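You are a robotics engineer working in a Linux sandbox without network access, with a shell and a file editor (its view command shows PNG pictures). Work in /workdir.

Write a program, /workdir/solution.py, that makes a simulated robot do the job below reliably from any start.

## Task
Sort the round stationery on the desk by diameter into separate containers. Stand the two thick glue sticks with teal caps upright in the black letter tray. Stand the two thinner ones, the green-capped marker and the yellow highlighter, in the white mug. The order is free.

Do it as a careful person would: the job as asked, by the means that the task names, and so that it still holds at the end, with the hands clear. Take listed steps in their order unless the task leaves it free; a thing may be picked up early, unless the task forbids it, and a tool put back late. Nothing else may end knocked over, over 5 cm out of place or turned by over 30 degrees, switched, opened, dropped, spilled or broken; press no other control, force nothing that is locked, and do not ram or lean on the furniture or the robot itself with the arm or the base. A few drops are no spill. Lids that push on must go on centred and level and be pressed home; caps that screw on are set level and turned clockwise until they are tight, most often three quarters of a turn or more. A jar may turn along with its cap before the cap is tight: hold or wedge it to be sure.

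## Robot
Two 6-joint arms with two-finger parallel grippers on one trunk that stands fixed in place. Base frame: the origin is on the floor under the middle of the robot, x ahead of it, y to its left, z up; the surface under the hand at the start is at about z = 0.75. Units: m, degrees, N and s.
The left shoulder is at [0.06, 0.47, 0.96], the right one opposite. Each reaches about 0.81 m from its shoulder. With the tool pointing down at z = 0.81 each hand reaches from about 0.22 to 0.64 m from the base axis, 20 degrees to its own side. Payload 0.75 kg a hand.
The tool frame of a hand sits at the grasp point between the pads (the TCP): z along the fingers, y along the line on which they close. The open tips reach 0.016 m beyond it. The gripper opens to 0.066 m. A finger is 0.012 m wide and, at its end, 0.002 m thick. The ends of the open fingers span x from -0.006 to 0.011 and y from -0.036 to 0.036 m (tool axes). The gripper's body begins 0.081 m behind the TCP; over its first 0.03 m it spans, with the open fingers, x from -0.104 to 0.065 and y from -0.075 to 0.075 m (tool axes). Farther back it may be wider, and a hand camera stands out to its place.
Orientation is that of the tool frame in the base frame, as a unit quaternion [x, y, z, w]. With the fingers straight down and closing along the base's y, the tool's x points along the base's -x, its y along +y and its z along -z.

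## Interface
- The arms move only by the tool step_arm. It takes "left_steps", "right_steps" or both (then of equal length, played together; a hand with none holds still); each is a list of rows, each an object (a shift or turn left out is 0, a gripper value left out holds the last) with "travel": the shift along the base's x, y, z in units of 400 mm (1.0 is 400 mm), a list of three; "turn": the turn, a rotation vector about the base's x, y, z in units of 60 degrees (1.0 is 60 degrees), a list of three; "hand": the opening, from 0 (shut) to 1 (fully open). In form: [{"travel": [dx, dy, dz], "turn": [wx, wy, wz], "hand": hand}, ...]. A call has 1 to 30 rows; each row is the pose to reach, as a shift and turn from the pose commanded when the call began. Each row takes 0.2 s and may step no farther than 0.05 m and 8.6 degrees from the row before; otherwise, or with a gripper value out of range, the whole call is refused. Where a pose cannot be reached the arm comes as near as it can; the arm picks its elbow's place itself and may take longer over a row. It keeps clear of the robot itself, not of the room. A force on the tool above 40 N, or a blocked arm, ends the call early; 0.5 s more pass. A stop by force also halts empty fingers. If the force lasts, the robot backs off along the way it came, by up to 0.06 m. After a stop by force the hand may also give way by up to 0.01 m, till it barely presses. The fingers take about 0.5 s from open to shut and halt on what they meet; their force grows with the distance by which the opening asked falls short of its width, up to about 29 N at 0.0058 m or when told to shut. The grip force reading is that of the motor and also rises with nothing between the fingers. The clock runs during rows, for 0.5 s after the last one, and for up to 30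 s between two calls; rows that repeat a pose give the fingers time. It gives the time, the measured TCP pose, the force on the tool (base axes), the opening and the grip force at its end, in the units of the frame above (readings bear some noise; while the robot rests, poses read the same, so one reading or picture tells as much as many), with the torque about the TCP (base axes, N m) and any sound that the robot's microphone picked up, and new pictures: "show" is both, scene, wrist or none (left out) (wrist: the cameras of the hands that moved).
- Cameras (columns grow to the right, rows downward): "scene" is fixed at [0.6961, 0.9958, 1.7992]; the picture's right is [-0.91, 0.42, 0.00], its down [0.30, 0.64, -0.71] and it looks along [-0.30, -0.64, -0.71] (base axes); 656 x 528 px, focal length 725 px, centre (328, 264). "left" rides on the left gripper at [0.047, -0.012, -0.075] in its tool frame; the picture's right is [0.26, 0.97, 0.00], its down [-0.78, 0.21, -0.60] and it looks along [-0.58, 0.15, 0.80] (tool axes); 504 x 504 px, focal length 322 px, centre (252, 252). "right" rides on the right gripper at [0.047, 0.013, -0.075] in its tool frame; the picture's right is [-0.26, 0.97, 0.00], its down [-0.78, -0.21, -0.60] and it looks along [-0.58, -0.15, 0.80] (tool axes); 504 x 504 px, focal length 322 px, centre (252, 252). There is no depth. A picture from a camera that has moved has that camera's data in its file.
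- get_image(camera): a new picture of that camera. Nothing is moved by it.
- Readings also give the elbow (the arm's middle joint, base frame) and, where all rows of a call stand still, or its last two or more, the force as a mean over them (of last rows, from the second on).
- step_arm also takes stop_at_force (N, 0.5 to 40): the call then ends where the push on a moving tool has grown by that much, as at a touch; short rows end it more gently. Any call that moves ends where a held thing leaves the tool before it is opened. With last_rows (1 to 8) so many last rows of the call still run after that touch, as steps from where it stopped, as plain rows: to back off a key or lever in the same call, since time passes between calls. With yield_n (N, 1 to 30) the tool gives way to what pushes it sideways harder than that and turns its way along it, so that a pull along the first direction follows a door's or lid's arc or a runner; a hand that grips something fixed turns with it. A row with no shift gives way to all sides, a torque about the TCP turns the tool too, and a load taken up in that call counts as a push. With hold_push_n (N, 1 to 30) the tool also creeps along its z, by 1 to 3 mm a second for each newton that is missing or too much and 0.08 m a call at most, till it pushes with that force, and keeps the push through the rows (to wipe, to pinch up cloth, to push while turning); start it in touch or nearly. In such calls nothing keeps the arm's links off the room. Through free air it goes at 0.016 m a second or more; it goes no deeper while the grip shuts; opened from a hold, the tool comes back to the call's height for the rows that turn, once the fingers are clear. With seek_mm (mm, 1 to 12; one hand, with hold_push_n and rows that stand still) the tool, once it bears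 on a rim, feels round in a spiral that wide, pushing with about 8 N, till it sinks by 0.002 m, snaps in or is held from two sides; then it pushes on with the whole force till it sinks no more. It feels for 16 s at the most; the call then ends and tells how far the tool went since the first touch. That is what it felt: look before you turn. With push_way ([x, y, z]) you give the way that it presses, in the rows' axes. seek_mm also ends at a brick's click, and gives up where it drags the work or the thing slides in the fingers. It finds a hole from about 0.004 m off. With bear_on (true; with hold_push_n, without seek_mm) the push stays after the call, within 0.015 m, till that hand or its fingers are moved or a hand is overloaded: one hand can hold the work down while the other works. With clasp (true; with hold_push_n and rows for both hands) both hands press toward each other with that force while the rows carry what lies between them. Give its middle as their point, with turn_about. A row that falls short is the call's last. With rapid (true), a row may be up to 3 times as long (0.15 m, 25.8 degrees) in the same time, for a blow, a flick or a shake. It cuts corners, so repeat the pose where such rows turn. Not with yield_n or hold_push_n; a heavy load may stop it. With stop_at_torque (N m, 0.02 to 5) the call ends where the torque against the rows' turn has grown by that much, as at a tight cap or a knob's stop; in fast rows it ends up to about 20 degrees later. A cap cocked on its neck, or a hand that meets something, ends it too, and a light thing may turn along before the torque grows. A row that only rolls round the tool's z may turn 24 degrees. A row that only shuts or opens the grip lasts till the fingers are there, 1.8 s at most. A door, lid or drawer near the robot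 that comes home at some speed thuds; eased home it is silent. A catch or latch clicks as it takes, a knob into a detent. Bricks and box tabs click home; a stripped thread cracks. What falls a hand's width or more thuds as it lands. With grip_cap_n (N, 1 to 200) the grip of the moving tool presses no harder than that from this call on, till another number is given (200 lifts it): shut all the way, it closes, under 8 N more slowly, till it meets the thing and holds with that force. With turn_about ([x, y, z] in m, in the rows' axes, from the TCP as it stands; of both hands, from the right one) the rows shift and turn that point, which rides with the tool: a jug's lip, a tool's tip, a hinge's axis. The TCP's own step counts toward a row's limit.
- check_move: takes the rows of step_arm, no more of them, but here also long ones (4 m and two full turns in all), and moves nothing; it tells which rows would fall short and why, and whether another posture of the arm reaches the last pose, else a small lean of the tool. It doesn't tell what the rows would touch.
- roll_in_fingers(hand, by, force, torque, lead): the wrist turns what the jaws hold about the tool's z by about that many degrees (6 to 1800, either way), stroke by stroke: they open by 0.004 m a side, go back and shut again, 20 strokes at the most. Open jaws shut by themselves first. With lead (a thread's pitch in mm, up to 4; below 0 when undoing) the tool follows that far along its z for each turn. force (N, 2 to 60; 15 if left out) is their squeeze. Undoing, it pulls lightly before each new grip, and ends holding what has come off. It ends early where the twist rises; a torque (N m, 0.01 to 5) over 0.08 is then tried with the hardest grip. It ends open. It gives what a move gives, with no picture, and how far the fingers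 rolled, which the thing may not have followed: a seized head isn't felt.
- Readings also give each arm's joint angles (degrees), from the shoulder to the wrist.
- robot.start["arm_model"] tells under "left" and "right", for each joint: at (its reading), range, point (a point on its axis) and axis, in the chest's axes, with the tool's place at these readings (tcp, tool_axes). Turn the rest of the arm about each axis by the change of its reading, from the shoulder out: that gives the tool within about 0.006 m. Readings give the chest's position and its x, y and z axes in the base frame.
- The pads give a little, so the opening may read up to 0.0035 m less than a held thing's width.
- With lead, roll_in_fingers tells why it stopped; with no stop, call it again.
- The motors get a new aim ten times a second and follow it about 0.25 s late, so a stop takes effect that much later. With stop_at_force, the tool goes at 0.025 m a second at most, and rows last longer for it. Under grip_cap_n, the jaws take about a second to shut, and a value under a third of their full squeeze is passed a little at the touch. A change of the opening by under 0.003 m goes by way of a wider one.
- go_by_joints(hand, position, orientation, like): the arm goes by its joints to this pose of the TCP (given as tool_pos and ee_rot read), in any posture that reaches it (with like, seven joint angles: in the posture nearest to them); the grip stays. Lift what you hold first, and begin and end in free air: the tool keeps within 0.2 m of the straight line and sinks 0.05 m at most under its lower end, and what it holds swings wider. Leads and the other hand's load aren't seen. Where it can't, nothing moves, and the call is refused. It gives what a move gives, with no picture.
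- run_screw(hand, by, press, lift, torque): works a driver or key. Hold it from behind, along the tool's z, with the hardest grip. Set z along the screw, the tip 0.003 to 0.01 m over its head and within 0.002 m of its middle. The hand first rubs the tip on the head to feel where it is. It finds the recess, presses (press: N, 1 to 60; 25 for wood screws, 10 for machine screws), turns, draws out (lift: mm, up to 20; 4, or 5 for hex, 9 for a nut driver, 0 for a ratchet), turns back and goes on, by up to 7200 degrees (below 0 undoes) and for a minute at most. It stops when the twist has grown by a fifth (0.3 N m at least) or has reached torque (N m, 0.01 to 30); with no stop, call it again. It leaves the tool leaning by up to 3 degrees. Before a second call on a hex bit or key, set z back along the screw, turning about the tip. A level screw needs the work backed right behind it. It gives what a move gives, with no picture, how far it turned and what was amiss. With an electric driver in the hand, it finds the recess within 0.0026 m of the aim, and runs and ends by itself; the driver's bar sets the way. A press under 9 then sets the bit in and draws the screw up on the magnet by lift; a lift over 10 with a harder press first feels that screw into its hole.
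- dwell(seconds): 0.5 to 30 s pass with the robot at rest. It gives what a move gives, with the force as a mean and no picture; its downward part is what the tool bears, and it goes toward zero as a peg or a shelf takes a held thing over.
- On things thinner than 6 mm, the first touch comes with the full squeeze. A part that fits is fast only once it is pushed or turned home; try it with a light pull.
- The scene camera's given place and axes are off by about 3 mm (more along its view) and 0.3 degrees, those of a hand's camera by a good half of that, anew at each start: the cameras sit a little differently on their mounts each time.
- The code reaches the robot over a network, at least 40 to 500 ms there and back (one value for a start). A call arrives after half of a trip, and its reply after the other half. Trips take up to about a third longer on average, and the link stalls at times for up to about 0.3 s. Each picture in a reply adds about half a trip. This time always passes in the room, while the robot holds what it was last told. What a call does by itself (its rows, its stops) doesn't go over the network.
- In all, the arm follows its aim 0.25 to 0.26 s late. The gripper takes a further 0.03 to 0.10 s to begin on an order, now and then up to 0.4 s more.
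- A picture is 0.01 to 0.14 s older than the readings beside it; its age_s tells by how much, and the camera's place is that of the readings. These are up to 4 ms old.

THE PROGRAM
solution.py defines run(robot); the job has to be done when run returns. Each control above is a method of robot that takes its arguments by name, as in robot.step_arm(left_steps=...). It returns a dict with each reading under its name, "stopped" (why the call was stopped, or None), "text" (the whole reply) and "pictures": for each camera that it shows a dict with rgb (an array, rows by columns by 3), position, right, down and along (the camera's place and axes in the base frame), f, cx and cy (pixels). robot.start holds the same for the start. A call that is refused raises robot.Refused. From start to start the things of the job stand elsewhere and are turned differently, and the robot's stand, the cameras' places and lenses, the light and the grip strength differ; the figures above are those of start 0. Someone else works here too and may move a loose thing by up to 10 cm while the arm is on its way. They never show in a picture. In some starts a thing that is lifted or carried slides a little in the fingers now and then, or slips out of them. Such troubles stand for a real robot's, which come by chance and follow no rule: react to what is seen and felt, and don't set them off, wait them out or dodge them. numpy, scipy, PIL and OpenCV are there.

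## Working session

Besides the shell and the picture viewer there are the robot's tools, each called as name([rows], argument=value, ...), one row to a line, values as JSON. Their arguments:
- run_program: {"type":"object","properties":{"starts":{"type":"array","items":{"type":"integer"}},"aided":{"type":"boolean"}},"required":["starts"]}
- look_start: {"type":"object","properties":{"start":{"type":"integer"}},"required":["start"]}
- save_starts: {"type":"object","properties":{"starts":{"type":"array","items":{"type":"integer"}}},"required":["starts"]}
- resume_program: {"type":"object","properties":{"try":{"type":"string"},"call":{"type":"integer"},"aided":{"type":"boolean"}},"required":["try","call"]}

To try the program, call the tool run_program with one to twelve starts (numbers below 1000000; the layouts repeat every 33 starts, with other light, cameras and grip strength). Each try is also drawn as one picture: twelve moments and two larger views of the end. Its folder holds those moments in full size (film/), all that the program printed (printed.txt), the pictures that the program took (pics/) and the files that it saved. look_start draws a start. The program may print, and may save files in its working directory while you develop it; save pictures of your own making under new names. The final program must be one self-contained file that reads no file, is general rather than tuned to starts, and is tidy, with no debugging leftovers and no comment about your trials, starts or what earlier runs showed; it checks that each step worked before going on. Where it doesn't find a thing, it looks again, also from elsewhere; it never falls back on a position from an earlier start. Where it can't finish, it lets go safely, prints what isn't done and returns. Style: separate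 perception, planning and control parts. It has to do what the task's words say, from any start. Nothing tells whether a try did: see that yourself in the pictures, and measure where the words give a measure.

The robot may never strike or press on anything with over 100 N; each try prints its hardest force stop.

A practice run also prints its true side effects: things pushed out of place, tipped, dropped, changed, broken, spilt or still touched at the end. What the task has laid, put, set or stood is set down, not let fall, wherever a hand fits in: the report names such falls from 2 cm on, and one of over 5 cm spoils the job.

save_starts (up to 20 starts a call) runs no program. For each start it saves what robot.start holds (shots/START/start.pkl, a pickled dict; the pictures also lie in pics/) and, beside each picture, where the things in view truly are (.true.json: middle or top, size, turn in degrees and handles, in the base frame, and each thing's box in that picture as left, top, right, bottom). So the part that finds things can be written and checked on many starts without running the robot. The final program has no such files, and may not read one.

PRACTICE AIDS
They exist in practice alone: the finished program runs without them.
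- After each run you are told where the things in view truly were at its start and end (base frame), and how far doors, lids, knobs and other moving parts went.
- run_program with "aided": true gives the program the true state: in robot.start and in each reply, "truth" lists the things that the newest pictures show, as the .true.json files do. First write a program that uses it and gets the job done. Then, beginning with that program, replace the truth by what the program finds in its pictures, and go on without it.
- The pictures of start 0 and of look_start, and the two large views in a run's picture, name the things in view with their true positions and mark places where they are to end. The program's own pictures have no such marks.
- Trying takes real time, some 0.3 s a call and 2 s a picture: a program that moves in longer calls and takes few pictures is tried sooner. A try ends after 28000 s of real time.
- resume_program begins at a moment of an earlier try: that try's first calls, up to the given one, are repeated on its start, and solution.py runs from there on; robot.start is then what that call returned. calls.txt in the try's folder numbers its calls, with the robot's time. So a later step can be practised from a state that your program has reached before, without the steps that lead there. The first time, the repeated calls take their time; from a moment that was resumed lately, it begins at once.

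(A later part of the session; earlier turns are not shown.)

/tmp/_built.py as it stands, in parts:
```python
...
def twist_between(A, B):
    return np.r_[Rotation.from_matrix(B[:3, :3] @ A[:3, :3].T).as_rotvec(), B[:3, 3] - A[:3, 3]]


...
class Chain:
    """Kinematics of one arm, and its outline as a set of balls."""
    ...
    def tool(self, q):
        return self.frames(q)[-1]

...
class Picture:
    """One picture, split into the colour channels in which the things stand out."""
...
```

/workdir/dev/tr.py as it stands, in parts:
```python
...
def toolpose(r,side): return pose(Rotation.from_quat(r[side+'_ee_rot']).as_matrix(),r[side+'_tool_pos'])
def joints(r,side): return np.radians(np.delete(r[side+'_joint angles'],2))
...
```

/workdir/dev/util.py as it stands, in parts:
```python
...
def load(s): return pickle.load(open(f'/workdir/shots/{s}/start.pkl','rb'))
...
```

```bash
cd /workdir; cat src/2_shapes.py src/3_pictures.py
```

```text
# ---------------------------------------------------------------- perception: the things' shapes
#
# Each shape gives its distance field (for occlusion and for planning) and its outline as seen from an eye.
# An outline is one row per mark: place (3), tangent (3), outward direction (3), bulge, ridge width.
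# A mark of width 0 is a step down in the shape's colour channel, any other is a ridge of that width.

def marks(place, tangent, outward, bulge=0.0, width=0.0):
    rows = np.zeros((len(place), 11))
    rows[:, :3], rows[:, 3:6], rows[:, 6:9], rows[:, 9], rows[:, 10] = place, tangent, outward, bulge, width
    return rows


def line_marks(a, b, outward, spacing):
    a, b = np.asarray(a, float), np.asarray(b, float)
    count = max(int(norm(b - a) / spacing), 2)
    return marks(a + ((np.arange(count) + 0.5) / count)[:, None] * (b - a), unit(b - a), outward)


def ring_marks(radius, z, angles, outward=None, bulge=0.0, width=0.0):
    radial = heading(angles)
    return marks(radius * radial + z * UP, np.cross(UP, radial), radial if outward is None else outward, bulge, width)


def box_outline(low, high, eye, spacing, inset=0.0):
    """The edges of a box that part a face turned toward the eye from one turned away."""
    corners, rows = np.array([low, high], float), []
    for k in range(3):
        i, j = (k + 1) % 3, (k + 2) % 3
        for a, b in ((0, 0), (0, 1), (1, 0), (1, 1)):
            if ((eye[i] > corners[a, i]) == bool(a)) != ((eye[j] > corners[b, j]) == bool(b)):
                ends, outward = corners.copy(), np.zeros(3)
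                ends[:, i], ends[:, j] = corners[a, i], corners[b, j]
                ends[:, k] += inset, -inset
                outward[[i, j]] = 2 * a - 1, 2 * b - 1
                if ends[1, k] > ends[0, k]:
                    rows.append(line_marks(ends[0], ends[1], outward, spacing))
    return np.vstack(rows) if rows else np.zeros((0, 11))


@dataclass
class Rod:
    """A pen or glue stick: origin in its middle, z toward its cap."""
    length: float
    radius: float
    channel: str
    contrast: float
    bands: tuple            # coloured stretches from the foot: (from, to, radius)
    rounding: float         # of the cap's edge
    stripes: tuple = ()     # thin coloured rings: (at, width)

    def distance(self, points):
        return tube_distance(points, -1, self.radius, -self.length / 2, self.length / 2)

    def outline(self, eye):
        facing, off_axis, rows = np.arctan2(eye[1], eye[0]), np.hypot(eye[0], eye[1]), []
        spread = np.arccos(min(self.radius / max(off_axis, 1e-9), 1))
        near = facing + np.linspace(-0.7, 0.7, 7) * spread
        far = facing + np.pi + np.linspace(-0.7, 0.7, 7) * (np.pi - spread)
        for start, end, radius in self.bands:
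            low, high = start - self.length / 2, end - self.length / 2
            top = end >= self.length
            for side in heading([facing - spread, facing + spread]):
                rows.append(line_marks(radius * side + (low + MM) * UP,
                                       radius * side + (high - MM - top * self.rounding) * UP, side, 4 * MM))
            for z, way, is_end, bulge in ((low, -1, start <= 0, 0), (high, 1, top, top * self.rounding)):
                face_seen = is_end and (eye[2] - z) * way > 0
                rows.append(ring_marks(radius - bulge, z - bulge, far if face_seen else near,
                                       None if face_seen else way * UP, bulge))
        rows += [ring_marks(self.radius, at - self.length / 2, near, UP, 0, width) for at, width in self.stripes]
        return np.vstack(rows)

    def rests(self):
        """The ways it can rest on a level surface."""
        standing = [pose(p=self.length / 2 * UP)] if self.stripes else []
        return standing + [pose(lying(yaw), self.radius * UP) for yaw in np.arange(0, 360, 10) * DEG]


class Mug:
    """Origin in the middle of its foot."""
    channel, contrast = "light", 0.06
    radius, inner, height, floor = 0.039, 0.035, 0.095, 0.010

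    def distance(self, points):
        return np.minimum(tube_distance(points, self.inner, self.radius, 0, self.height),
                          tube_distance(points, -1, self.radius, 0, self.floor))

    def outline(self, eye):
        return ring_marks(0.037, 0.0935, np.arange(0, 360, 7.5) * DEG, width=0.0035)

    def rests(self):
        return [pose()]


class Tray:
    """Origin under the middle of its floor; the long sides run along y."""
    channel, contrast = "dark", 0.6
    half, height, floor = np.array([0.1255, 0.1705]), 0.065, 0.004

    def distance(self, points):
        rim = box_distance(points[..., :2], -self.half, self.half)
        flat = np.stack([rim, points[..., 2]], -1)
        return np.minimum(box_distance(flat, (-0.004, 0), (0.002, self.height)),
                          box_distance(flat, (-1, 0), (0, self.floor)))

    def outline(self, eye):
        return box_outline(np.r_[-self.half, 0], np.r_[self.half, self.height], eye, 0.012, 0.015)

    def rests(self):
        return [pose(turn(2, yaw)) for yaw in np.arange(0, 180, 4) * DEG]


class Monitor:
    """Origin on the desk under the screen's near edge; x runs along the screen, y is the way it faces."""
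    channel, contrast = "dark", 0.6
    panel = (0, -0.016, 0.108), (0.53, 0, 0.412)
    behind = [((0.10, -0.10, 0), (0.42, 0, 0.40)), ((0.13, -0.15, 0), (0.42, 0.11, 0.04)),
              ((0.13, -0.42, 0), (0.75, -0.10, 0.55))]

    def distance(self, points):
        return np.min([box_distance(points, *box) for box in [self.panel] + self.behind], 0)

    def outline(self, eye):
        rows = box_outline(*self.panel, eye, 0.01, 0.004)
        return rows[rows[:, 0] < 0.2]

    def rests(self):
        return [pose(turn(2, yaw)) for yaw in np.arange(-12, 13, 3) * DEG]


GLUE_STICK = Rod(0.097, 0.0122, "teal", 0.15, ((0.060, 0.097, 0.0122),), 0.003, ((0.017, 0.003),))
MARKER = Rod(0.135, 0.009, "green", 0.12, ((0.0, 0.008, 0.0085), (0.091, 0.135, 0.009)), 0.004)
HIGHLIGHTER = Rod(0.122, 0.0083, "yellow", 0.25, ((0.008, 0.078, 0.008), (0.081, 0.122, 0.0083)), 0.004)


# ---------------------------------------------------------------- perception: pictures

class Picture:
    """One picture, split into the colour channels in which the things stand out."""

    FINGER = np.array([(x, y, z) for xs, ys, z in [((-4, 9), (-2, 4), 18), ((-26, 24), (1, 25), -32),
                                                   ((-33, 34), (1, 28), -50), ((-25, 25), (1, 28), -70)]
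                       for x in xs for y in ys]) * MM

    def __init__(self, camera, data):
        self.camera = camera
        self.told = pose(np.array([data["right"], data["down"], data["along"]]).T, data["position"])
        self.told[:3, :3] = Rotation.from_matrix(self.told[:3, :3]).as_matrix()
        self.T = self.told
        self.f, self.centre = data["f"], np.array([data["cx"], data["cy"]]) - 0.5
        rgb = cv2.GaussianBlur(np.asarray(data["rgb"], np.float32), (0, 0), 0.7)
        self.size = np.array(rgb.shape[1::-1])
        r, g, b = np.moveaxis(rgb / self.white(rgb), -1, 0)
        light = (r + g + b) / 3
        self.channels = {
            "light": np.minimum(np.minimum(r, g), b),
            "dark": -np.log(light + 0.2),
            "teal": np.maximum(np.minimum(g, b) - r - 0.6 * abs(g - b), 0),
            "green": np.maximum(g - np.maximum(r, b) - 0.6 * abs(r - b), 0),
            "yellow": np.maximum(np.minimum(r, g) - b - abs(r - 1.1 * g), 0)}
        self.black = np.maximum(np.maximum(r, g), b) < 0.33
        self.usable = np.ones(light.shape, np.float32)
        self.blurred = {}

    @staticmethod
    def white(rgb):
        """The desk's colour: the median of the bright pixels that have little colour."""
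        pixels = rgb[::4, ::4].reshape(-1, 3)
        plain = pixels[pixels.min(1) >= 0.6 * pixels.max(1)]
        level = plain.sum(1)
        return np.maximum(np.median(plain[level >= 0.65 * np.percentile(level, 97)], 0), 1).astype(np.float32)

    def project(self, points):
        """Pixels and depths of points in the base frame."""
        local = (points - self.T[:3, 3]) @ self.T[:3, :3]
        return self.f * local[..., :2] / np.maximum(local[..., 2:], 5 * MM) + self.centre, local[..., 2]

    def rays(self, pixels):
        flat = (np.asarray(pixels, float) - self.centre) / self.f
        return np.concatenate([flat, np.ones_like(flat[..., :1])], -1) @ self.T[:3, :3].T

    def blank_robot(self, balls, fingers=None):
        """Marks as unusable the black pixels where the arms (balls) or this hand's fingers (tool, opening) are."""
        mask = np.zeros(self.usable.shape, np.uint8)
        for middles, radii in balls:
            pixels, depths = self.project(middles)
            for pixel, depth, radius in zip(pixels, depths, radii):
                if depth > 0.06:
                    cv2.circle(mask, tuple(int(v) for v in pixel), int(self.f * (radius + 0.02) / depth), 1, -1)
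        if fingers is not None:
            tool, opening = fingers
            for way in (1, -1):
                corners = (self.FINGER + (0, opening / 2, 0)) * (1, way, 1)
                local = carry(inv(self.told) @ tool, corners)
                pixels = self.f * local[:, :2] / np.maximum(local[:, 2:], 3 * MM) + self.centre
                cv2.fillConvexPoly(mask, cv2.convexHull(pixels.astype(np.int32)), 1)
            mask = cv2.dilate(mask, np.ones((9, 9), np.uint8))
        self.usable = 1 - cv2.dilate(mask & self.black, np.ones((5, 5), np.uint8)).astype(np.float32)

    @staticmethod
    def read(image, pixels, outside=None):
        flat = pixels.reshape(-1, pixels.shape[-2], 2).astype(np.float32)
        border = cv2.BORDER_REPLICATE if outside is None else cv2.BORDER_CONSTANT
        parts = [cv2.remap(image, flat[k:k + 30000], None, cv2.INTER_LINEAR, borderMode=border, borderValue=outside or 0)
                 for k in range(0, len(flat), 30000)]
        return np.concatenate(parts).reshape(pixels.shape[:-1])

    def response(self, shape, pixels, normals, widths, blur=0):
        """How strongly marks show at these pixels (1 is a clear mark), and whether they are in view."""
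        if (shape.channel, blur) not in self.blurred:
            plain = self.channels[shape.channel]
            self.blurred[shape.channel, blur] = cv2.GaussianBlur(plain, (0, 0), blur) if blur else plain
        image = self.blurred[shape.channel, blur]
        step = normals * np.hypot(np.maximum(widths, 1.5), 1.5 * blur)[..., None]
        inner, outer = self.read(image, pixels - step), self.read(image, pixels + step)
        strength = inner - outer
        if np.any(widths):
            strength = np.where(widths > 0, self.read(image, pixels) - (inner + outer) / 2, strength)
        return strength / shape.contrast, self.read(self.usable, pixels, outside=0) > 0.99


class Outline:
    """A shape's marks at one pose, as they fall into one picture."""

    def __init__(self, picture, shape, T, hidden=None):
        self.picture, self.shape = picture, shape
        eye = picture.T[:3, 3]
        rows = shape.outline((eye - T[:3, 3]) @ T[:3, :3])
        places = carry(T, rows[:, :3])
        pixels, depths = picture.project(places)
        tangents, outwards = (picture.project(places + 1e-4 * rows[:, k:k + 3] @ T[:3, :3].T)[0] - pixels for k in (3, 6))
        normals = unit(tangents[:, ::-1] * (1, -1))
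        normals *= np.where(np.sum(normals * outwards, 1, keepdims=True) < 0, -1, 1)
        self.count = len(rows)
        keep = (depths > 0.03) & np.all(abs(pixels - picture.centre) < 0.5 * picture.size + 80, 1)
        if hidden is not None and keep.any():
            keep[keep] = ~hidden(places[keep], eye)
        self.places, self.normals, self.depths = places[keep], normals[keep], depths[keep]
        self.scale = picture.f / self.depths
        self.bulge = self.normals * (rows[keep, 9] * self.scale)[:, None]
        self.pixels, self.widths = pixels[keep] + self.bulge, rows[keep, 10] * self.scale

    def motion(self, pivot):
        """The marks' pixel shift for a unit twist of the shape about pivot (marks x 2 x 6)."""
        R, flat = self.picture.T[:3, :3], (self.pixels - self.picture.centre) / self.picture.f
        slope = (R.T[:2] - flat[:, :, None] * R[:, 2]) * self.scale[:, None, None]
        return np.concatenate([np.cross((self.places - pivot)[:, None], slope), slope], -1)

    def score(self, pixels, blur):
        """Summed evidence for each set of mark positions; a mark in view that does not show counts against it."""
        strength, seen = self.picture.response(self.shape, pixels, self.normals, self.widths, blur)
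        return np.sum(seen * (np.tanh(strength * (1 + 0.3 * blur)) - 0.15), -1)

    def measure(self, reach):
        """For each mark: the offset along its normal at which it shows best, whether it shows, whether it is in view."""
        if not len(self.pixels):
            return np.zeros(0), np.zeros(0, bool), np.zeros(0, bool)
        offsets = np.arange(-reach - 0.5, reach + 0.75, 0.5)
        strength, seen = self.picture.response(
            self.shape, self.pixels + offsets[:, None, None] * self.normals, self.normals, self.widths)
        before, at, after = strength[:-2], strength[1:-1], strength[2:]
        peaks = np.where((at >= before) & (at > after) & seen[1:-1], at, 0)
        best = np.argmax(np.minimum(peaks, 2) * (1 - 0.5 * (offsets[1:-1, None] / reach) ** 2), 0), np.arange(len(self.pixels))
        curve = np.minimum(before[best] - 2 * at[best] + after[best], -1e-9)
        fine = np.clip(0.5 * (before[best] - after[best]) / curve, -0.5, 0.5)
        return offsets[1:-1][best[0]] + 0.5 * fine, peaks[best] > 0.35, seen[len(offsets) // 2]


def pixel_spread(motion, covariance):
    return np.sqrt(np.mean(np.einsum("nij,jk,nik->n", motion, covariance, motion)))


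def best_twist(outlines, pivot, covariance, rng):
    """The common twist about pivot, drawn from covariance, at which the outlines show best."""
    motions = [outline.motion(pivot) for outline in outlines]
    spread = pixel_spread(np.concatenate(motions), covariance)
    root = np.linalg.cholesky(covariance + 1e-12 * np.eye(6))
    draws, width = np.zeros((1, 6)), 1.2
    while width * spread > 1.0:
        blur = int(np.clip(width * spread / 5, 0, 6))
        count = 1500 if len(draws) == 1 and spread > 8 else 400
        draws = np.vstack([draws, draws[np.arange(count) % len(draws)] + width * rng.normal(size=(count, 6))])
        scores = -0.25 * np.sum(draws ** 2, 1)
        for outline, motion in zip(outlines, motions):
            shifts = (draws @ root.T @ motion.reshape(-1, 6).T).reshape(len(draws), -1, 2)
            scores += outline.score(outline.pixels + shifts, blur)
        draws, width = draws[np.argsort(-scores)[:16]], 0.45 * width
    return root @ draws[0]


class Match:
    """A shape fitted to a picture, starting from the pose T whose uncertainty is covariance."""

    def __init__(self, picture, shape, T, covariance, hidden, rng):
        self.picture, self.T = picture, T
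        self.shown, self.in_view, self.quality = 0, 0.0, 0.0
        outline = Outline(picture, shape, T, hidden)
        if len(outline.pixels) < 8:
            return
        twist = best_twist([outline], T[:3, 3], covariance, rng)
        stiffness = inv(covariance + 1e-12 * np.eye(6))
        for reach in (5, 3, 2):
            self.T = twisted(T, twist)
            outline = Outline(picture, shape, self.T, hidden)
            offsets, found, seen = outline.measure(reach)
            if found.sum() < 6:
                return
            slopes = np.einsum("ni,nij->nj", outline.normals, outline.motion(self.T[:3, 3]))
            noise, step = np.hypot(0.6, 0.4 * MM * outline.scale), np.zeros(6)
            for limit in (3 * reach, 2 * reach, 4):
                weights = found * np.clip(1 - ((offsets - slopes @ step) / (limit * noise)) ** 2, 0, 1) ** 2 / noise ** 2
                weights *= min(1, 15 / found.sum())
                step = np.linalg.solve(stiffness + slopes.T * weights @ slopes,
                                       slopes.T @ (weights * offsets) - stiffness @ twist)
            twist = twist + step
        good = found & (abs(offsets - slopes @ step) < 2 * noise)
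        self.local = carry(inv(self.T), outline.places[good])
        self.normals, self.weights = outline.normals[good], weights[good]
        self.pixels = (outline.pixels - outline.bulge + offsets[:, None] * outline.normals)[good]
        self.T = twisted(T, twist)
        self.shown, self.in_view = int(good.sum()), seen.sum() / outline.count
        self.quality = good.sum() / max((seen | good).sum(), 1)

    def equations(self, T, pivot):
        """Weighted slopes (for a twist about pivot) and misses of the marks, were the shape at T."""
        places, picture = carry(T, self.local), self.picture
        pixels, depths = picture.project(places)
        R, flat = picture.T[:3, :3], (pixels - picture.centre) / picture.f
        slope = (self.normals @ R.T[:2] - np.sum(self.normals * flat, 1)[:, None] * R[:, 2]) * (picture.f / depths)[:, None]
        root = np.sqrt(self.weights)
        return (np.hstack([np.cross(places - pivot, slope), slope]) * root[:, None],
                np.sum(self.normals * (self.pixels - pixels), 1) * root)


def occlusion(distance):
    """Turns a distance field into a test of which points it hides from an eye."""
    def hidden(points, eye):
        ways, lengths = unit(eye - points), norm(eye - points, axis=1)
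        gone, hit = np.full(len(points), 2 * MM), np.zeros(len(points), bool)
        active = np.arange(len(points))
        for _ in range(30):
            gap = distance(points[active] + gone[active, None] * ways[active])
            hit[active] = gap < 0.7 * MM
            gone[active] += np.maximum(gap, 2 * MM)
            active = active[~hit[active] & (gone[active] < lengths[active])]
            if not len(active):
                break
        return hit
    return hidden
```

```bash
cd /workdir; cat dev/lib.py dev/util.py dev/tr.py dev/sheet.py dev/exp2.py
```

```text
import glob,types,sys
def build(files=None):
    return ''.join(open(f).read() for f in sorted(glob.glob('/workdir/src/*.py')))
_src=build();open('/tmp/_built.py','w').write(_src)
sys.path.insert(0,'/tmp')
from _built import *
import _built as S
import json,pickle,numpy as np,cv2
def load(s): return pickle.load(open(f'/workdir/shots/{s}/start.pkl','rb'))
def truth(s):
    T={}
    for c in ['scene','left','right']:
        for t in json.load(open(f'/workdir/shots/{s}/pics/000_{c}.true.json'))['things']:
            T[(t['name'],tuple(t.get('centre',t.get('top'))))]=t
    return list(T.values())
KEY={0:(.549,-.217),23:(.599,-.217),24:(.649,-.217),26:(.599,-.217),28:(.599,-.267)}
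def key(s):
    for k in (s,s%33,s%33+33):
        try:
            for t in truth(k):
                if 'power key' in t['name']: return t['centre'][:2]
        except Exception: pass
    return KEY[s%33]
def proj(p,X):
    q=(np.asarray(X,float)-p['position'])@np.array([p['right'],p['down'],p['along']]).T
    return q[...,:2]/q[...,2:]*p['f']+[p['cx']-.5,p['cy']-.5]
def back(p,u,v,z):
    d=p['along']+p['right']*(u+.5-p['cx'])/p['f']+p['down']*(v+.5-p['cy'])/p['f']
    return p['position']+d*(z-p['position'][2])/d[2]
def drawbox(im,p,c,yaw,lo,hi,col,k=1):
    C=np.array([[x,y,z] for x in(lo[0],hi[0]) for y in(lo[1],hi[1]) for z in(lo[2],hi[2])]);a=np.radians(yaw)
    C=C@np.array([[np.cos(a),np.sin(a),0],[-np.sin(a),np.cos(a),0],[0,0,1]])+c
    for i in range(8):
        for j in range(i):
            if bin(i^j).count('1')==1:
                X=np.linspace(C[i],C[j],40);X=X[(X-p['position'])@p['along']>.05]
                if len(X)>1: cv2.polylines(im,[np.round(((proj(p,X)+.5)*k-.5)*16).astype('i4')],False,col,1,cv2.LINE_AA,4)
def tile(ims,cols,out):
    h=max(i.shape[0] for i in ims);w=max(i.shape[1] for i in ims);rows=(len(ims)+cols-1)//cols
    S=np.zeros((rows*h,cols*w,3),'u1')
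    for k,i in enumerate(ims): S[k//cols*h:k//cols*h+i.shape[0],k%cols*w:k%cols*w+i.shape[1]]=i
    cv2.imwrite(out,S[...,::-1])
from lib import *
from util import *
def true_things(th,keyxy=None):
    out=[]
    for t in th:
        n=t['name'];y=t.get('yaw',0)*DEG
        if n=='glue stick' and t['tilt']<20: out.append((n,GLUE_STICK,pose(p=[*t['centre'][:2],t['foot_top_z'][0]+.0485])))
        if n=='marker pen': out.append((n,MARKER,pose(lying(y),[*t['centre'][:2],.759])))
        if n=='highlighter': out.append((n,HIGHLIGHTER,pose(lying(y),[*t['centre'][:2],.7583])))
        if n=='mug': out.append((n,Mug(),pose(turn(2,y),np.r_[t['centre'][:2],.75]-.019*heading(y))))
        if n=='tray': out.append((n,Tray(),pose(turn(2,y),[*t['top'][:2],.75])))
    if keyxy is not None: out.append(('monitor',Monitor(),pose(turn(2,-3.4*DEG),[keyxy[0]-.04,keyxy[1]+.002,.75])))
    return out
def toolpose(r,side): return pose(Rotation.from_quat(r[side+'_ee_rot']).as_matrix(),r[side+'_tool_pos'])
def joints(r,side): return np.radians(np.delete(r[side+'_joint angles'],2))
def draw(im,pic,shape,T,hidden=None,k=2):
    o=Outline(pic,shape,T,hidden);off,f,seen=o.measure(2)
    for p,a,b,c in zip(o.pixels,off,f,seen):
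        cv2.circle(im,tuple(np.round(((p+.5)*k-.5)*16).astype(int)),18,(0,255,0) if b else (255,0,0) if c else (90,90,255),-1,cv2.LINE_AA,4)
import sys
from PIL import Image, ImageDraw
def sheet(paths,out,cols,scale=1.0,labels=None):
    ims=[Image.open(p).convert('RGB') for p in paths]
    w=int(max(i.width for i in ims)*scale);h=int(max(i.height for i in ims)*scale)
    rows=(len(ims)+cols-1)//cols
    S=Image.new('RGB',(w*cols,h*rows))
    for k,i in enumerate(ims):
        j=i.resize((int(i.width*scale),int(i.height*scale)),Image.LANCZOS)
        ImageDraw.Draw(j).text((3,3),labels[k] if labels else paths[k][-30:],fill=(255,255,0))
        S.paste(j,((k%cols)*w,(k//cols)*h))
    S.save(out)
if __name__=='__main__':
    sheet(sys.argv[4:],sys.argv[1],int(sys.argv[2]),float(sys.argv[3]))
import sys,pickle
sys.path.insert(0,'/workdir/dev')
from geo0 import *
def run(robot):
    LOG=[('start',None,None,robot.start)];rng=np.random.default_rng(int(robot.start['left_tool_pos'][0]*1e4))
    th=robot.start['truth'];key=[t for t in th if 'power key' in t['name']][0]['centre']
    M=pose(rot(2,np.radians(-3.4)),[key[0],key[1],0]);I=np.eye(4)
    obs=[(M,[-.045,-.035,.85],[.5,.005,1.18]),(M,[.06,-.45,.7],[.7,-.02,1.4]),(I,[-.3,-.7,0],[.18,.7,.835]),(I,[-1,-2,0],[2,2,.75])]
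    tg=[]
    for t in th:
        if t['name']=='tray': obs.append((pose(rot(2,np.radians(t['yaw'])),t['top']),[-.13,-.175,0],[.13,.175,.065]));tg.append(t['top'])
        if t['name'] in('glue stick','mug','marker pen','highlighter'):
            h=np.array(t['size'])/2;obs.append((pose(rot(2,np.radians(t['yaw'])),t['centre']),-h,h));tg.append(t['centre'])
    def clear(c,q):
        X,r=c.balls(q);return np.min([(boxd(X,*o)-r).min(-1) for o in obs],0)
    def go(c,q,tag):
        T=c.fk(q)[0];d=np.degrees(q)
        r=robot.go_by_joints(hand=c.side,position=T[:3,3].tolist(),orientation=Rotation.from_matrix(T[:3,:3]).as_quat().tolist(),like=np.insert(d,2,0).tolist())
        LOG.append((tag,c.side,q,r));return r
    C={s:Chain(s) for s in('left','right')};park=np.radians([-10,-15,95,0,95,0])
    for s in C: go(C[s],park,'go')
    LOG.append(('pic',None,None,robot.get_image(camera='scene')))
    for s,c in C.items():
        q=park;n=0
        while n<24:
            t=np.array(tg[rng.integers(len(tg))]);d=rng.uniform(.03,.28)
            az=np.arctan2(t[1]-c.sh[1],t[0]-c.sh[0])+rng.uniform(-1.6,1.6)
            R=rot(2,az)@rot(1,np.pi-rng.uniform(0,.9))@rot(2,np.pi*(rng.random()<.3))
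            T=pose(R,t-R@[-.25*d,0,d]+rng.normal(0,.015,3))
            Q,ok=c.ik(T)
            if not ok[0]: continue
            P=np.linspace(q,Q[0],30);X=c.fk(P)[0][:,:3,3]
            if clear(c,P).min()<.035 or abs(Q[0]-q).max()>2.2 or X[:,2].min()<min(X[0,2],X[-1,2])-.03 or (X[:,1]*c.sign).max()>.22+.4*(c.sign>0)*0+1 or (X[:,1]*c.sign).max()>.25: continue
            try: r=go(c,Q[0],'go')
            except robot.Refused as e: print('refused',e,np.degrees(q).round(),np.degrees(Q[0]).round());continue
            if r['stopped']: print(r['stopped'])
            q=Q[0];n+=1
            r=robot.step_arm(**{s+'_steps':[{}]},show='wrist');LOG.append(('look',s,q,r))
        up=q.copy();up[1]-=.35;up[2]-=.1
        go(c,up,'go');go(c,park,'go')
    pickle.dump(LOG,open('log.pkl','wb'))
```

View /workdir/start0/pics/000_scene.png

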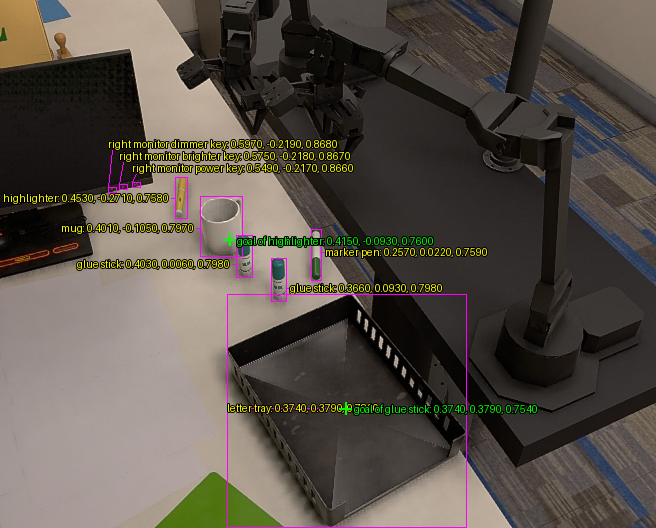

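```bash
cd /workdir; cat dev/fitcam.py dev/bundle.py dev/fric.py; cat runs/004_start1/printed.txt | head -30; cat shots/0/pics/000_scene.true.json | head -80
```

```text
from tr import *
import sys,time
rng=np.random.default_rng(0);OUT=[];ims=[]
for s in(1,4,9):
    L=pickle.load(open(f'../runs/004_start{s}/log.pkl','rb'));st=L[0][3]
    TH=true_things(st['truth'],key(s));C={sd:Chain(sd,st['arm_model'][sd],st['chest position']) for sd in('left','right')}
    prev=None
    for i,(tag,sd,q,r) in enumerate(L):
        if tag!='look': continue
        t0=time.time();pic=Picture(sd,r['pictures'][sd]);tool=toolpose(r,sd);o='left' if sd=='right' else 'right'
        pic.blank_robot([C[o].balls(joints(r,o),.066)],(tool,r[sd+'_width']))
        hid=lambda k:occlusion(lambda X:np.min([sh.distance(carry(inv(T),X)) for j,(n,sh,T) in enumerate(TH) if j!=k],0))
        mount=inv(tool)@pic.told;tw=np.zeros(6);cov=np.diag([3*DEG]*3+[.006]*3)**2
        for f in(1,.1):
            ol=[Outline(pic,sh,T,hid(k)) for k,(n,sh,T) in enumerate(TH) if n!='monitor'];ol=[x for x in ol if len(x.pixels)]
            tw-=best_twist(ol,tool[:3,3],cov*f,rng);pic.T=twisted(tool,tw)@mount
        for it in range(2):
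            M=[(n,T,Match(pic,sh,T,np.diag([1*DEG]*3+[.004]*3)**2,hid(k),rng)) for k,(n,sh,T) in enumerate(TH) if n!='monitor']
            M=[m for m in M if m[2].shown>=10 and m[2].quality>.5]
            if not M: break
            for _ in range(3):
                E=[m.equations(T,tool[:3,3]) for n,T,m in M];A=-np.vstack([e[0] for e in E]);b=np.concatenate([e[1] for e in E])
                H=A.T@A+inv(cov);tw=tw+np.linalg.solve(H,A.T@b-inv(cov)@tw);pic.T=twisted(tool,tw)@mount
        if not M: continue
        sd6=np.sqrt(np.diag(inv(H)))
        print(s,i,sd,np.round(tw[:3]/DEG,1),np.round(tw[3:]/MM,1),'sd',np.round(sd6[:3].max()/DEG,1),np.round(sd6[3:].max()/MM,1),'chi %.1f'%(b@b),' '.join('%s:%d/%.1f'%(n[:3],m.shown,m.quality) for n,T,m in M),'%.1fs'%(time.time()-t0)) if s==4 else 0
        OUT.append(dict(s=s,i=i,sd=sd,q=joints(r,sd),tool=tool,tw=tw,H=H-inv(cov),chi=b@b,camT=pic.T,dq=q-joints(r,sd),names=[m[0] for m in M]))
        if s==4:
            im=cv2.resize(r['pictures'][sd]['rgb'],None,fx=2,fy=2,interpolation=cv2.INTER_CUBIC)
            for k,(n,sh,T) in enumerate(TH): draw(im,pic,sh,T,hid(k))
            ims.append(im[:760,100:900])
pickle.dump(OUT,open('cams.pkl','wb'))
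tile([ims[k] for k in(0,4,6,3,25,28)],3,'a.png')
from tr import *
import dataclasses
np.set_printoptions(precision=2,suppress=True,linewidth=160)
rng=np.random.default_rng(0);CAM=pickle.load(open('cams.pkl','rb'))
def shapes(p):
    p=p*MM
    st=Rod(p[0],p[1],"teal",.15,((p[2],p[0],p[1]),),p[3],((p[4],.003),))
    mk=Rod(p[5],p[6],"green",.12,((0.,p[7],p[8]),(p[9],p[5],p[6])),p[10])
    hi=Rod(p[11],p[12],"yellow",.25,((p[13],p[14],p[15]),(p[16],p[11],p[12])),p[17])
    class M(Mug):
        def outline(s,eye): return ring_marks(p[18],p[19],np.arange(0,360,7.5)*DEG,width=.0035)
    return {'glue stick':st,'marker pen':mk,'highlighter':hi,'mug':M()}
P=np.array([97,12.2,60,3,17, 135,9,8,8.5,91,4, 122,8.3,8,78,8,81,4, 37,93.5]);P0=P.copy()
names='L r cap rnd stripe | L r end rend cap rnd | L r b0 b1 rb cap rnd | rim z'
D=[]
for s in(1,4,9):
    L=pickle.load(open(f'../runs/004_start{s}/log.pkl','rb'));st=L[0][3];TH=[list(t) for t in true_things(st['truth'],key(s))]
    for c in CAM:
        if c['s']==s:
            r=L[c['i']][3];pic=Picture(c['sd'],r['pictures'][c['sd']]);pic.blank_robot([],(c['tool'],r[c['sd']+'_width']));pic.T=c['camT']
            for k in('dark',): del pic.channels[k]
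            D.append((c,pic,TH))
from scipy.sparse import lil_matrix
for it in range(4):
    SH=shapes(P);n=len(P)+3*7*3+6*len(D);H=np.zeros((n,n));g=np.zeros(n);chi=0;cnt=0
    for a,(c,pic,TH) in enumerate(D):
        c['H']=np.zeros((6,6));c['n']=0
        for k,(nm,sh,T) in enumerate(TH):
            if nm not in SH: continue
            hid=occlusion(lambda X:np.min([sh.distance(carry(inv(T),X)) for j,(n_,sh,T) in enumerate(TH) if j!=k],0))
            o=Outline(pic,SH[nm],T,hid)
            if len(o.pixels)<8: continue
            off,f,seen=o.measure(4 if it<2 else 2)
            if f.sum()<10 or f.sum()<.6*seen.sum(): continue
            eye=(pic.T[:3,3]-T[:3,3])@T[:3,:3];r0=SH[nm].outline(eye)
            idx=np.argmin(norm(carry(T,r0[:,:3])[None]-o.places[:,None],axis=2),1)
            def px(r): 
                u,d=pic.project(carry(T,r[idx,:3]));return np.sum(u*o.normals,1)+r[idx,9]*o.scale
            J=np.zeros((len(off),n))
            for j in range(len(P)):
                r1=shapes(P+1e-3*np.eye(len(P))[j])[nm].outline(eye)
                if len(r1)==len(r0): J[:,j]=(px(r1)-px(r0))/1e-3
            m=np.einsum('ni,nij->nj',o.normals,o.motion(T[:3,3]));b=len(P)+((1,4,9).index(c['s'])*7+k)*3
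            J[:,b:b+3]=m[:,2:5]*[DEG,MM,MM]
            mc=-np.einsum('ni,nij->nj',o.normals,o.motion(c['tool'][:3,3]));b=len(P)+63+6*a;J[:,b:b+6]=mc*np.r_[[DEG]*3,[MM]*3]
            w=f*1/(1+(off/.7)**2)/.25;cols=np.flatnonzero(abs(J).sum(0));Jc=J[:,cols];H[np.ix_(cols,cols)]+=Jc.T*w@Jc;g[cols]+=Jc.T@(w*off);chi+=np.sum(f*off**2);cnt+=f.sum()
            c['H']+=mc.T*w@mc;c['n']+=1
    pr=np.r_[np.full(len(P),1/2.**2),np.tile([1/.1**2,1/.3**2,1/.3**2],21),np.tile([1/1.**2]*3+[1/3.**2]*3,len(D))]
    pr[[0,5,11]]=1/.02**2
    d=np.linalg.solve(H+np.diag(pr),g);P=P+d[:len(P)]
    done=set()
    for a,(c,pic,TH) in enumerate(D):
        x=d[len(P)+63+6*a:][:6]*np.r_[[DEG]*3,[MM]*3];c['tw']=c['tw']+x;pic.T=c['camT']=twisted(c['tool'],c['tw'])@inv(c['tool'])@pic.told
        if c['s'] not in done:
            done.add(c['s'])
            for k,t in enumerate(TH):
                x=d[len(P)+((1,4,9).index(c['s'])*7+k)*3:][:3];t[2]=twisted(t[2],np.r_[0,0,x[0]*DEG,x[1:]*MM,0])
    print('rms',np.sqrt(chi/cnt),cnt);print(P)
pickle.dump([d[0] for d in D],open('cams2.pkl','wb'))
from geo0 import *
import pickle
np.set_printoptions(precision=2,suppress=True,linewidth=150)
for s in(1,4,9):
  L=pickle.load(open(f'../runs/004_start{s}/log.pkl','rb'))
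  for side in('left','right'):
    c=Chain(side);prev=np.radians(np.delete(L[0][3][side+'_joint angles'],2));rows=[];t0=0
    for i,(tag,sd,q,r) in enumerate(L):
        if tag=='go' and sd==side:
            m=np.radians(np.delete(r[side+'_joint angles'],2));m2=m
            if L[min(i+1,len(L)-1)][0]=='look': m2=np.radians(np.delete(L[i+1][3][side+'_joint angles'],2))
            # gravity torque shape
            def U(q):
                T,el,wr=c.fk(q);return .79*(el[2]+c.sh[2])/2+.32*(el[2]*.5+wr[2]*.5)+.41*(el[2]*.15+wr[2]*.85)+.12*(wr[2]+.045*T[2,2])+.6*(wr[2]+.11*T[2,2]-.015*T[2,0])
            g=np.array([(U(q+1e-4*np.eye(6)[j])-U(q))/1e-4*9.81 for j in range(6)])
            rows.append((np.degrees(q-m),np.degrees(q-prev),g,np.degrees(m2-m),r['time']-L[i-1][3].get('time',np.nan)));prev=m2
    e,d,g,cr=[np.array([x[k] for x in rows]) for k in range(4)]
    print(s,side)
    for j in range(6):
        k=abs(d[:,j])>3;A=np.c_[np.sign(d[k,j]),g[k,j],np.ones(k.sum())];x=np.linalg.lstsq(A,e[k,j],rcond=None)[0]
        print('  j',j,'w,g,c',x,'res %.2f'%np.std(A@x-e[k,j]),'g range',g[:,j].min().round(1),g[:,j].max().round(1),'creep %.2f'%np.mean(cr[k,j]*np.sign(d[k,j])))
print(np.c_[abs(d).max(1),[x[4] for x in rows]].T)
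{"time_s": 0.0, "things": [{"name": "glue stick", "centre": [0.403, 0.006, 0.798], "size": [0.025, 0.024, 0.097], "yaw": 179.0, "tilt": 0, "foot_top_z": [0.75, 0.847], "box": [236, 235, 252, 277]}, {"name": "tray", "top": [0.374, 0.379, 0.754], "size": [0.24, 0.33], "yaw": -174.0}, {"name": "glue stick", "centre": [0.366, 0.093, 0.798], "size": [0.025, 0.024, 0.097], "yaw": 148.0, "tilt": 0, "foot_top_z": [0.75, 0.847], "box": [271, 258, 286, 301]}, {"name": "marker pen", "centre": [0.257, 0.022, 0.759], "size": [0.135, 0.02, 0.018], "yaw": 66.0, "tilt": 0, "foot_top_z": [0.75, 0.768], "box": [311, 229, 321, 280]}, {"name": "mug", "centre": [0.401, -0.105, 0.797], "size": [0.116, 0.078, 0.095], "yaw": -139.0, "tilt": 0, "foot_top_z": [0.75, 0.845], "handles": [[0.361, -0.14, 0.805]], "box": [200, 196, 242, 256]}, {"name": "highlighter", "centre": [0.453, -0.271, 0.758], "size": [0.122, 0.017, 0.017], "yaw": -112.0, "tilt": 0, "foot_top_z": [0.75, 0.767], "box": [175, 177, 187, 218]}, {"name": "right monitor power key", "centre": [0.549, -0.217, 0.866], "handles": [[0.549, -0.215, 0.866]], "moves": "slides", "axis": [-0.06, -1.0, 0.0], "now": -0.0, "shut_open": [0.0, 0.002], "box": [132, 182, 140, 187]}, {"name": "right monitor brighter key", "centre": [0.575, -0.218, 0.867], "handles": [[0.575, -0.217, 0.867]], "moves": "slides", "axis": [-0.06, -1.0, 0.0], "now": -0.0, "shut_open": [0.0, 0.002], "box": [119, 184, 127, 189]}, {"name": "right monitor dimmer key", "centre": [0.597, -0.219, 0.868], "handles": [[0.597, -0.218, 0.868]], "moves": "slides", "axis": [-0.06, -1.0, 0.0], "now": -0.0, "shut_open": [0.0, 0.002], "box": [108, 187, 116, 192]}, {"name": "letter tray", "centre": [0.374, 0.379, 0.782], "size": [0.255, 0.345, 0.065], "yaw": -174.0, "tilt": 0, "foot_top_z":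 [0.75, 0.815], "box": [227, 294, 466, 527]}]}
```

```bash
cd /workdir; cat > /tmp/chk.py <<'E'
import sys; sys.path.insert(0,'/workdir/dev')
from tr import *
np.set_printoptions(precision=3,suppress=True,linewidth=160)
L=pickle.load(open('runs/004_start1/log.pkl','rb'));st=L[0][3]
C={sd:Chain(sd,st['arm_model'][sd],st['chest position']) for sd in('left','right')}
M={sd:inv(toolpose(st,sd))@Picture(sd,st['pictures'][sd]).told for sd in C}
print(st['pictures']['left']['position'],st['pictures']['left']['right'],st['left_ee_rot'],st['left_tool_pos'],st['left_joint angles'],st['chest position'])
E=[];F=[]
for tag,sd,q,r in L:
    if tag=='look':
        E.append(twist_between(M[sd],inv(toolpose(r,sd))@Picture(sd,r['pictures'][sd]).told));F.append(twist_between(C[sd].tool(joints(r,sd)),toolpose(r,sd)))
for X in(E,F):
    X=np.array(X)/np.r_[[DEG]*3,[MM]*3];print(X.mean(0),X.std(0),abs(X).max(0))
print(L[5][3]['text']);print([ (k,v) for k,v in L[5][3]['pictures']['left'].items() if k!='rgb'])
E
python3 /tmp/chk.py; cat dev/traym.py | head -20
```

```text
[0.287 0.106 1.106] [-0.255  0.967  0.01 ] [0.001, 1.0, 0.004, -0.004] [0.3334, 0.1187, 1.0305] [52.1, 17.6, 0.0, 71.9, 0.1, 91.2, 51.9] [0.0001, 0.0001, 0.9601]
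[ 0.016  0.011 -0.008 -0.026 -0.107  0.122] [0.053 0.043 0.064 0.47  0.325 0.194] [0.128 0.123 0.141 1.091 1.13  0.569]
[-0.005 -0.008 -0.006 -0.116 -0.104  0.185] [0.076 0.072 0.083 0.305 0.255 0.364] [0.228 0.206 0.183 0.801 0.777 0.757]
time: 7.9
left_tool_pos: [0.3043, 0.246, 0.9011]
left_ee_rot: [0.422, 0.819, -0.176, 0.345]
left_contact_force: [1.4, 0.8, 2.2]
left_mean force: [2.1, 0.64, 2.26]
left_moment: [-0.29, 0.14, -0.22]
left_width: 0.066
left_grasp_force: 0.1
left_joint angles: [33.9, -12.0, 0.0, 150.6, 98.8, 14.6, -113.9]
left_elbow: [0.0565, 0.4699, 1.2663]
right_tool_pos: [0.3528, -0.5207, 1.1099]
right_ee_rot: [0.086, 0.996, -0.003, 0.032]
right_contact_force: [12.1, -0.9, 2.7]
right_mean force: [11.84, -1.12, 4.18]
right_moment: [0.04, -0.35, -0.02]
right_width: 0.0661
right_grasp_force: 0.0
right_joint angles: [-9.8, -13.5, 0.0, 95.2, 0.0, 94.7, 0.0]
right_elbow: [0.0491, -0.4679, 1.2647]
left joints allow a turn about the tool's z of: [60.0, -290.0]
chest position: [0.0001, 0.0001, 0.9601]
chest axes: [[1.0, 0.0, 0.0], [0.0, 1.0, 0.0], [0.0, 0.0, 1.0]]
[('position', array([0.244, 0.309, 0.92 ])), ('right', array([ 0.683,  0.708, -0.18 ])), ('down', array([0.233, 0.023, 0.972])), ('along', array([ 0.693, -0.706, -0.149])), ('f', 322.5), ('cx', 252.0), ('cy', 252.0), ('age_s', 0.036)]
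from tr import *
CAM=pickle.load(open('cams2.pkl','rb'));ims=[]
LG={s:pickle.load(open(f'../runs/004_start{s}/log.pkl','rb')) for s in(1,4,9)}
c2=[]
for c in CAM:
    if c['n']<2 or c['chi']>200: continue
    L=LG[c['s']];r=L[c['i']][3];pic=Picture(c['sd'],r['pictures'][c['sd']]);pic.T=c['camT']
    TH=true_things(L[0][3]['truth'],key(c['s']))
    T=[t[2] for t in TH if t[0]=='tray'][0];u,d=pic.project(T[:3,3]);M=TH[-1][2];um,dm=pic.project(carry(M,np.array([[0,0,.2]]))[0])
    c2.append((c,r,pic,T,M,norm(u-[252,200]) if d>.1 else 999,norm(um-[252,300]) if dm>.1 else 999))
def show(x):
    c,r,pic,T,M=x[:5];im=cv2.resize((255*(r['pictures'][c['sd']]['rgb']/255.)**.6).astype('u1'),None,fx=1.3,fy=1.3,interpolation=cv2.INTER_CUBIC)
    p=dict(r['pictures'][c['sd']]);p.update(position=pic.T[:3,3],right=pic.T[:3,0],down=pic.T[:3,1],along=pic.T[:3,2])
    drawbox(im,p,T[:3,3],np.degrees(np.arctan2(T[1,0],T[0,0])),[-.1255,-.1705,0],[.1255,.1705,.065],(255,0,0),1.3)
    for b,col in zip([Monitor.panel]+Monitor.behind,[(0,255,0),(0,255,255),(255,255,0),(255,0,255)]): drawbox(im,p,M[:3,3],-3.4,*b,col,1.3)
    return im
ims=[show(x) for x in sorted(c2,key=lambda x:x[5])[:3]]+[show(x) for x in [y for y in sorted(c2,key=lambda x:x[6]) if y[0]['sd']=='right'][:6:2]]
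tile(ims,3,'a.png')
```

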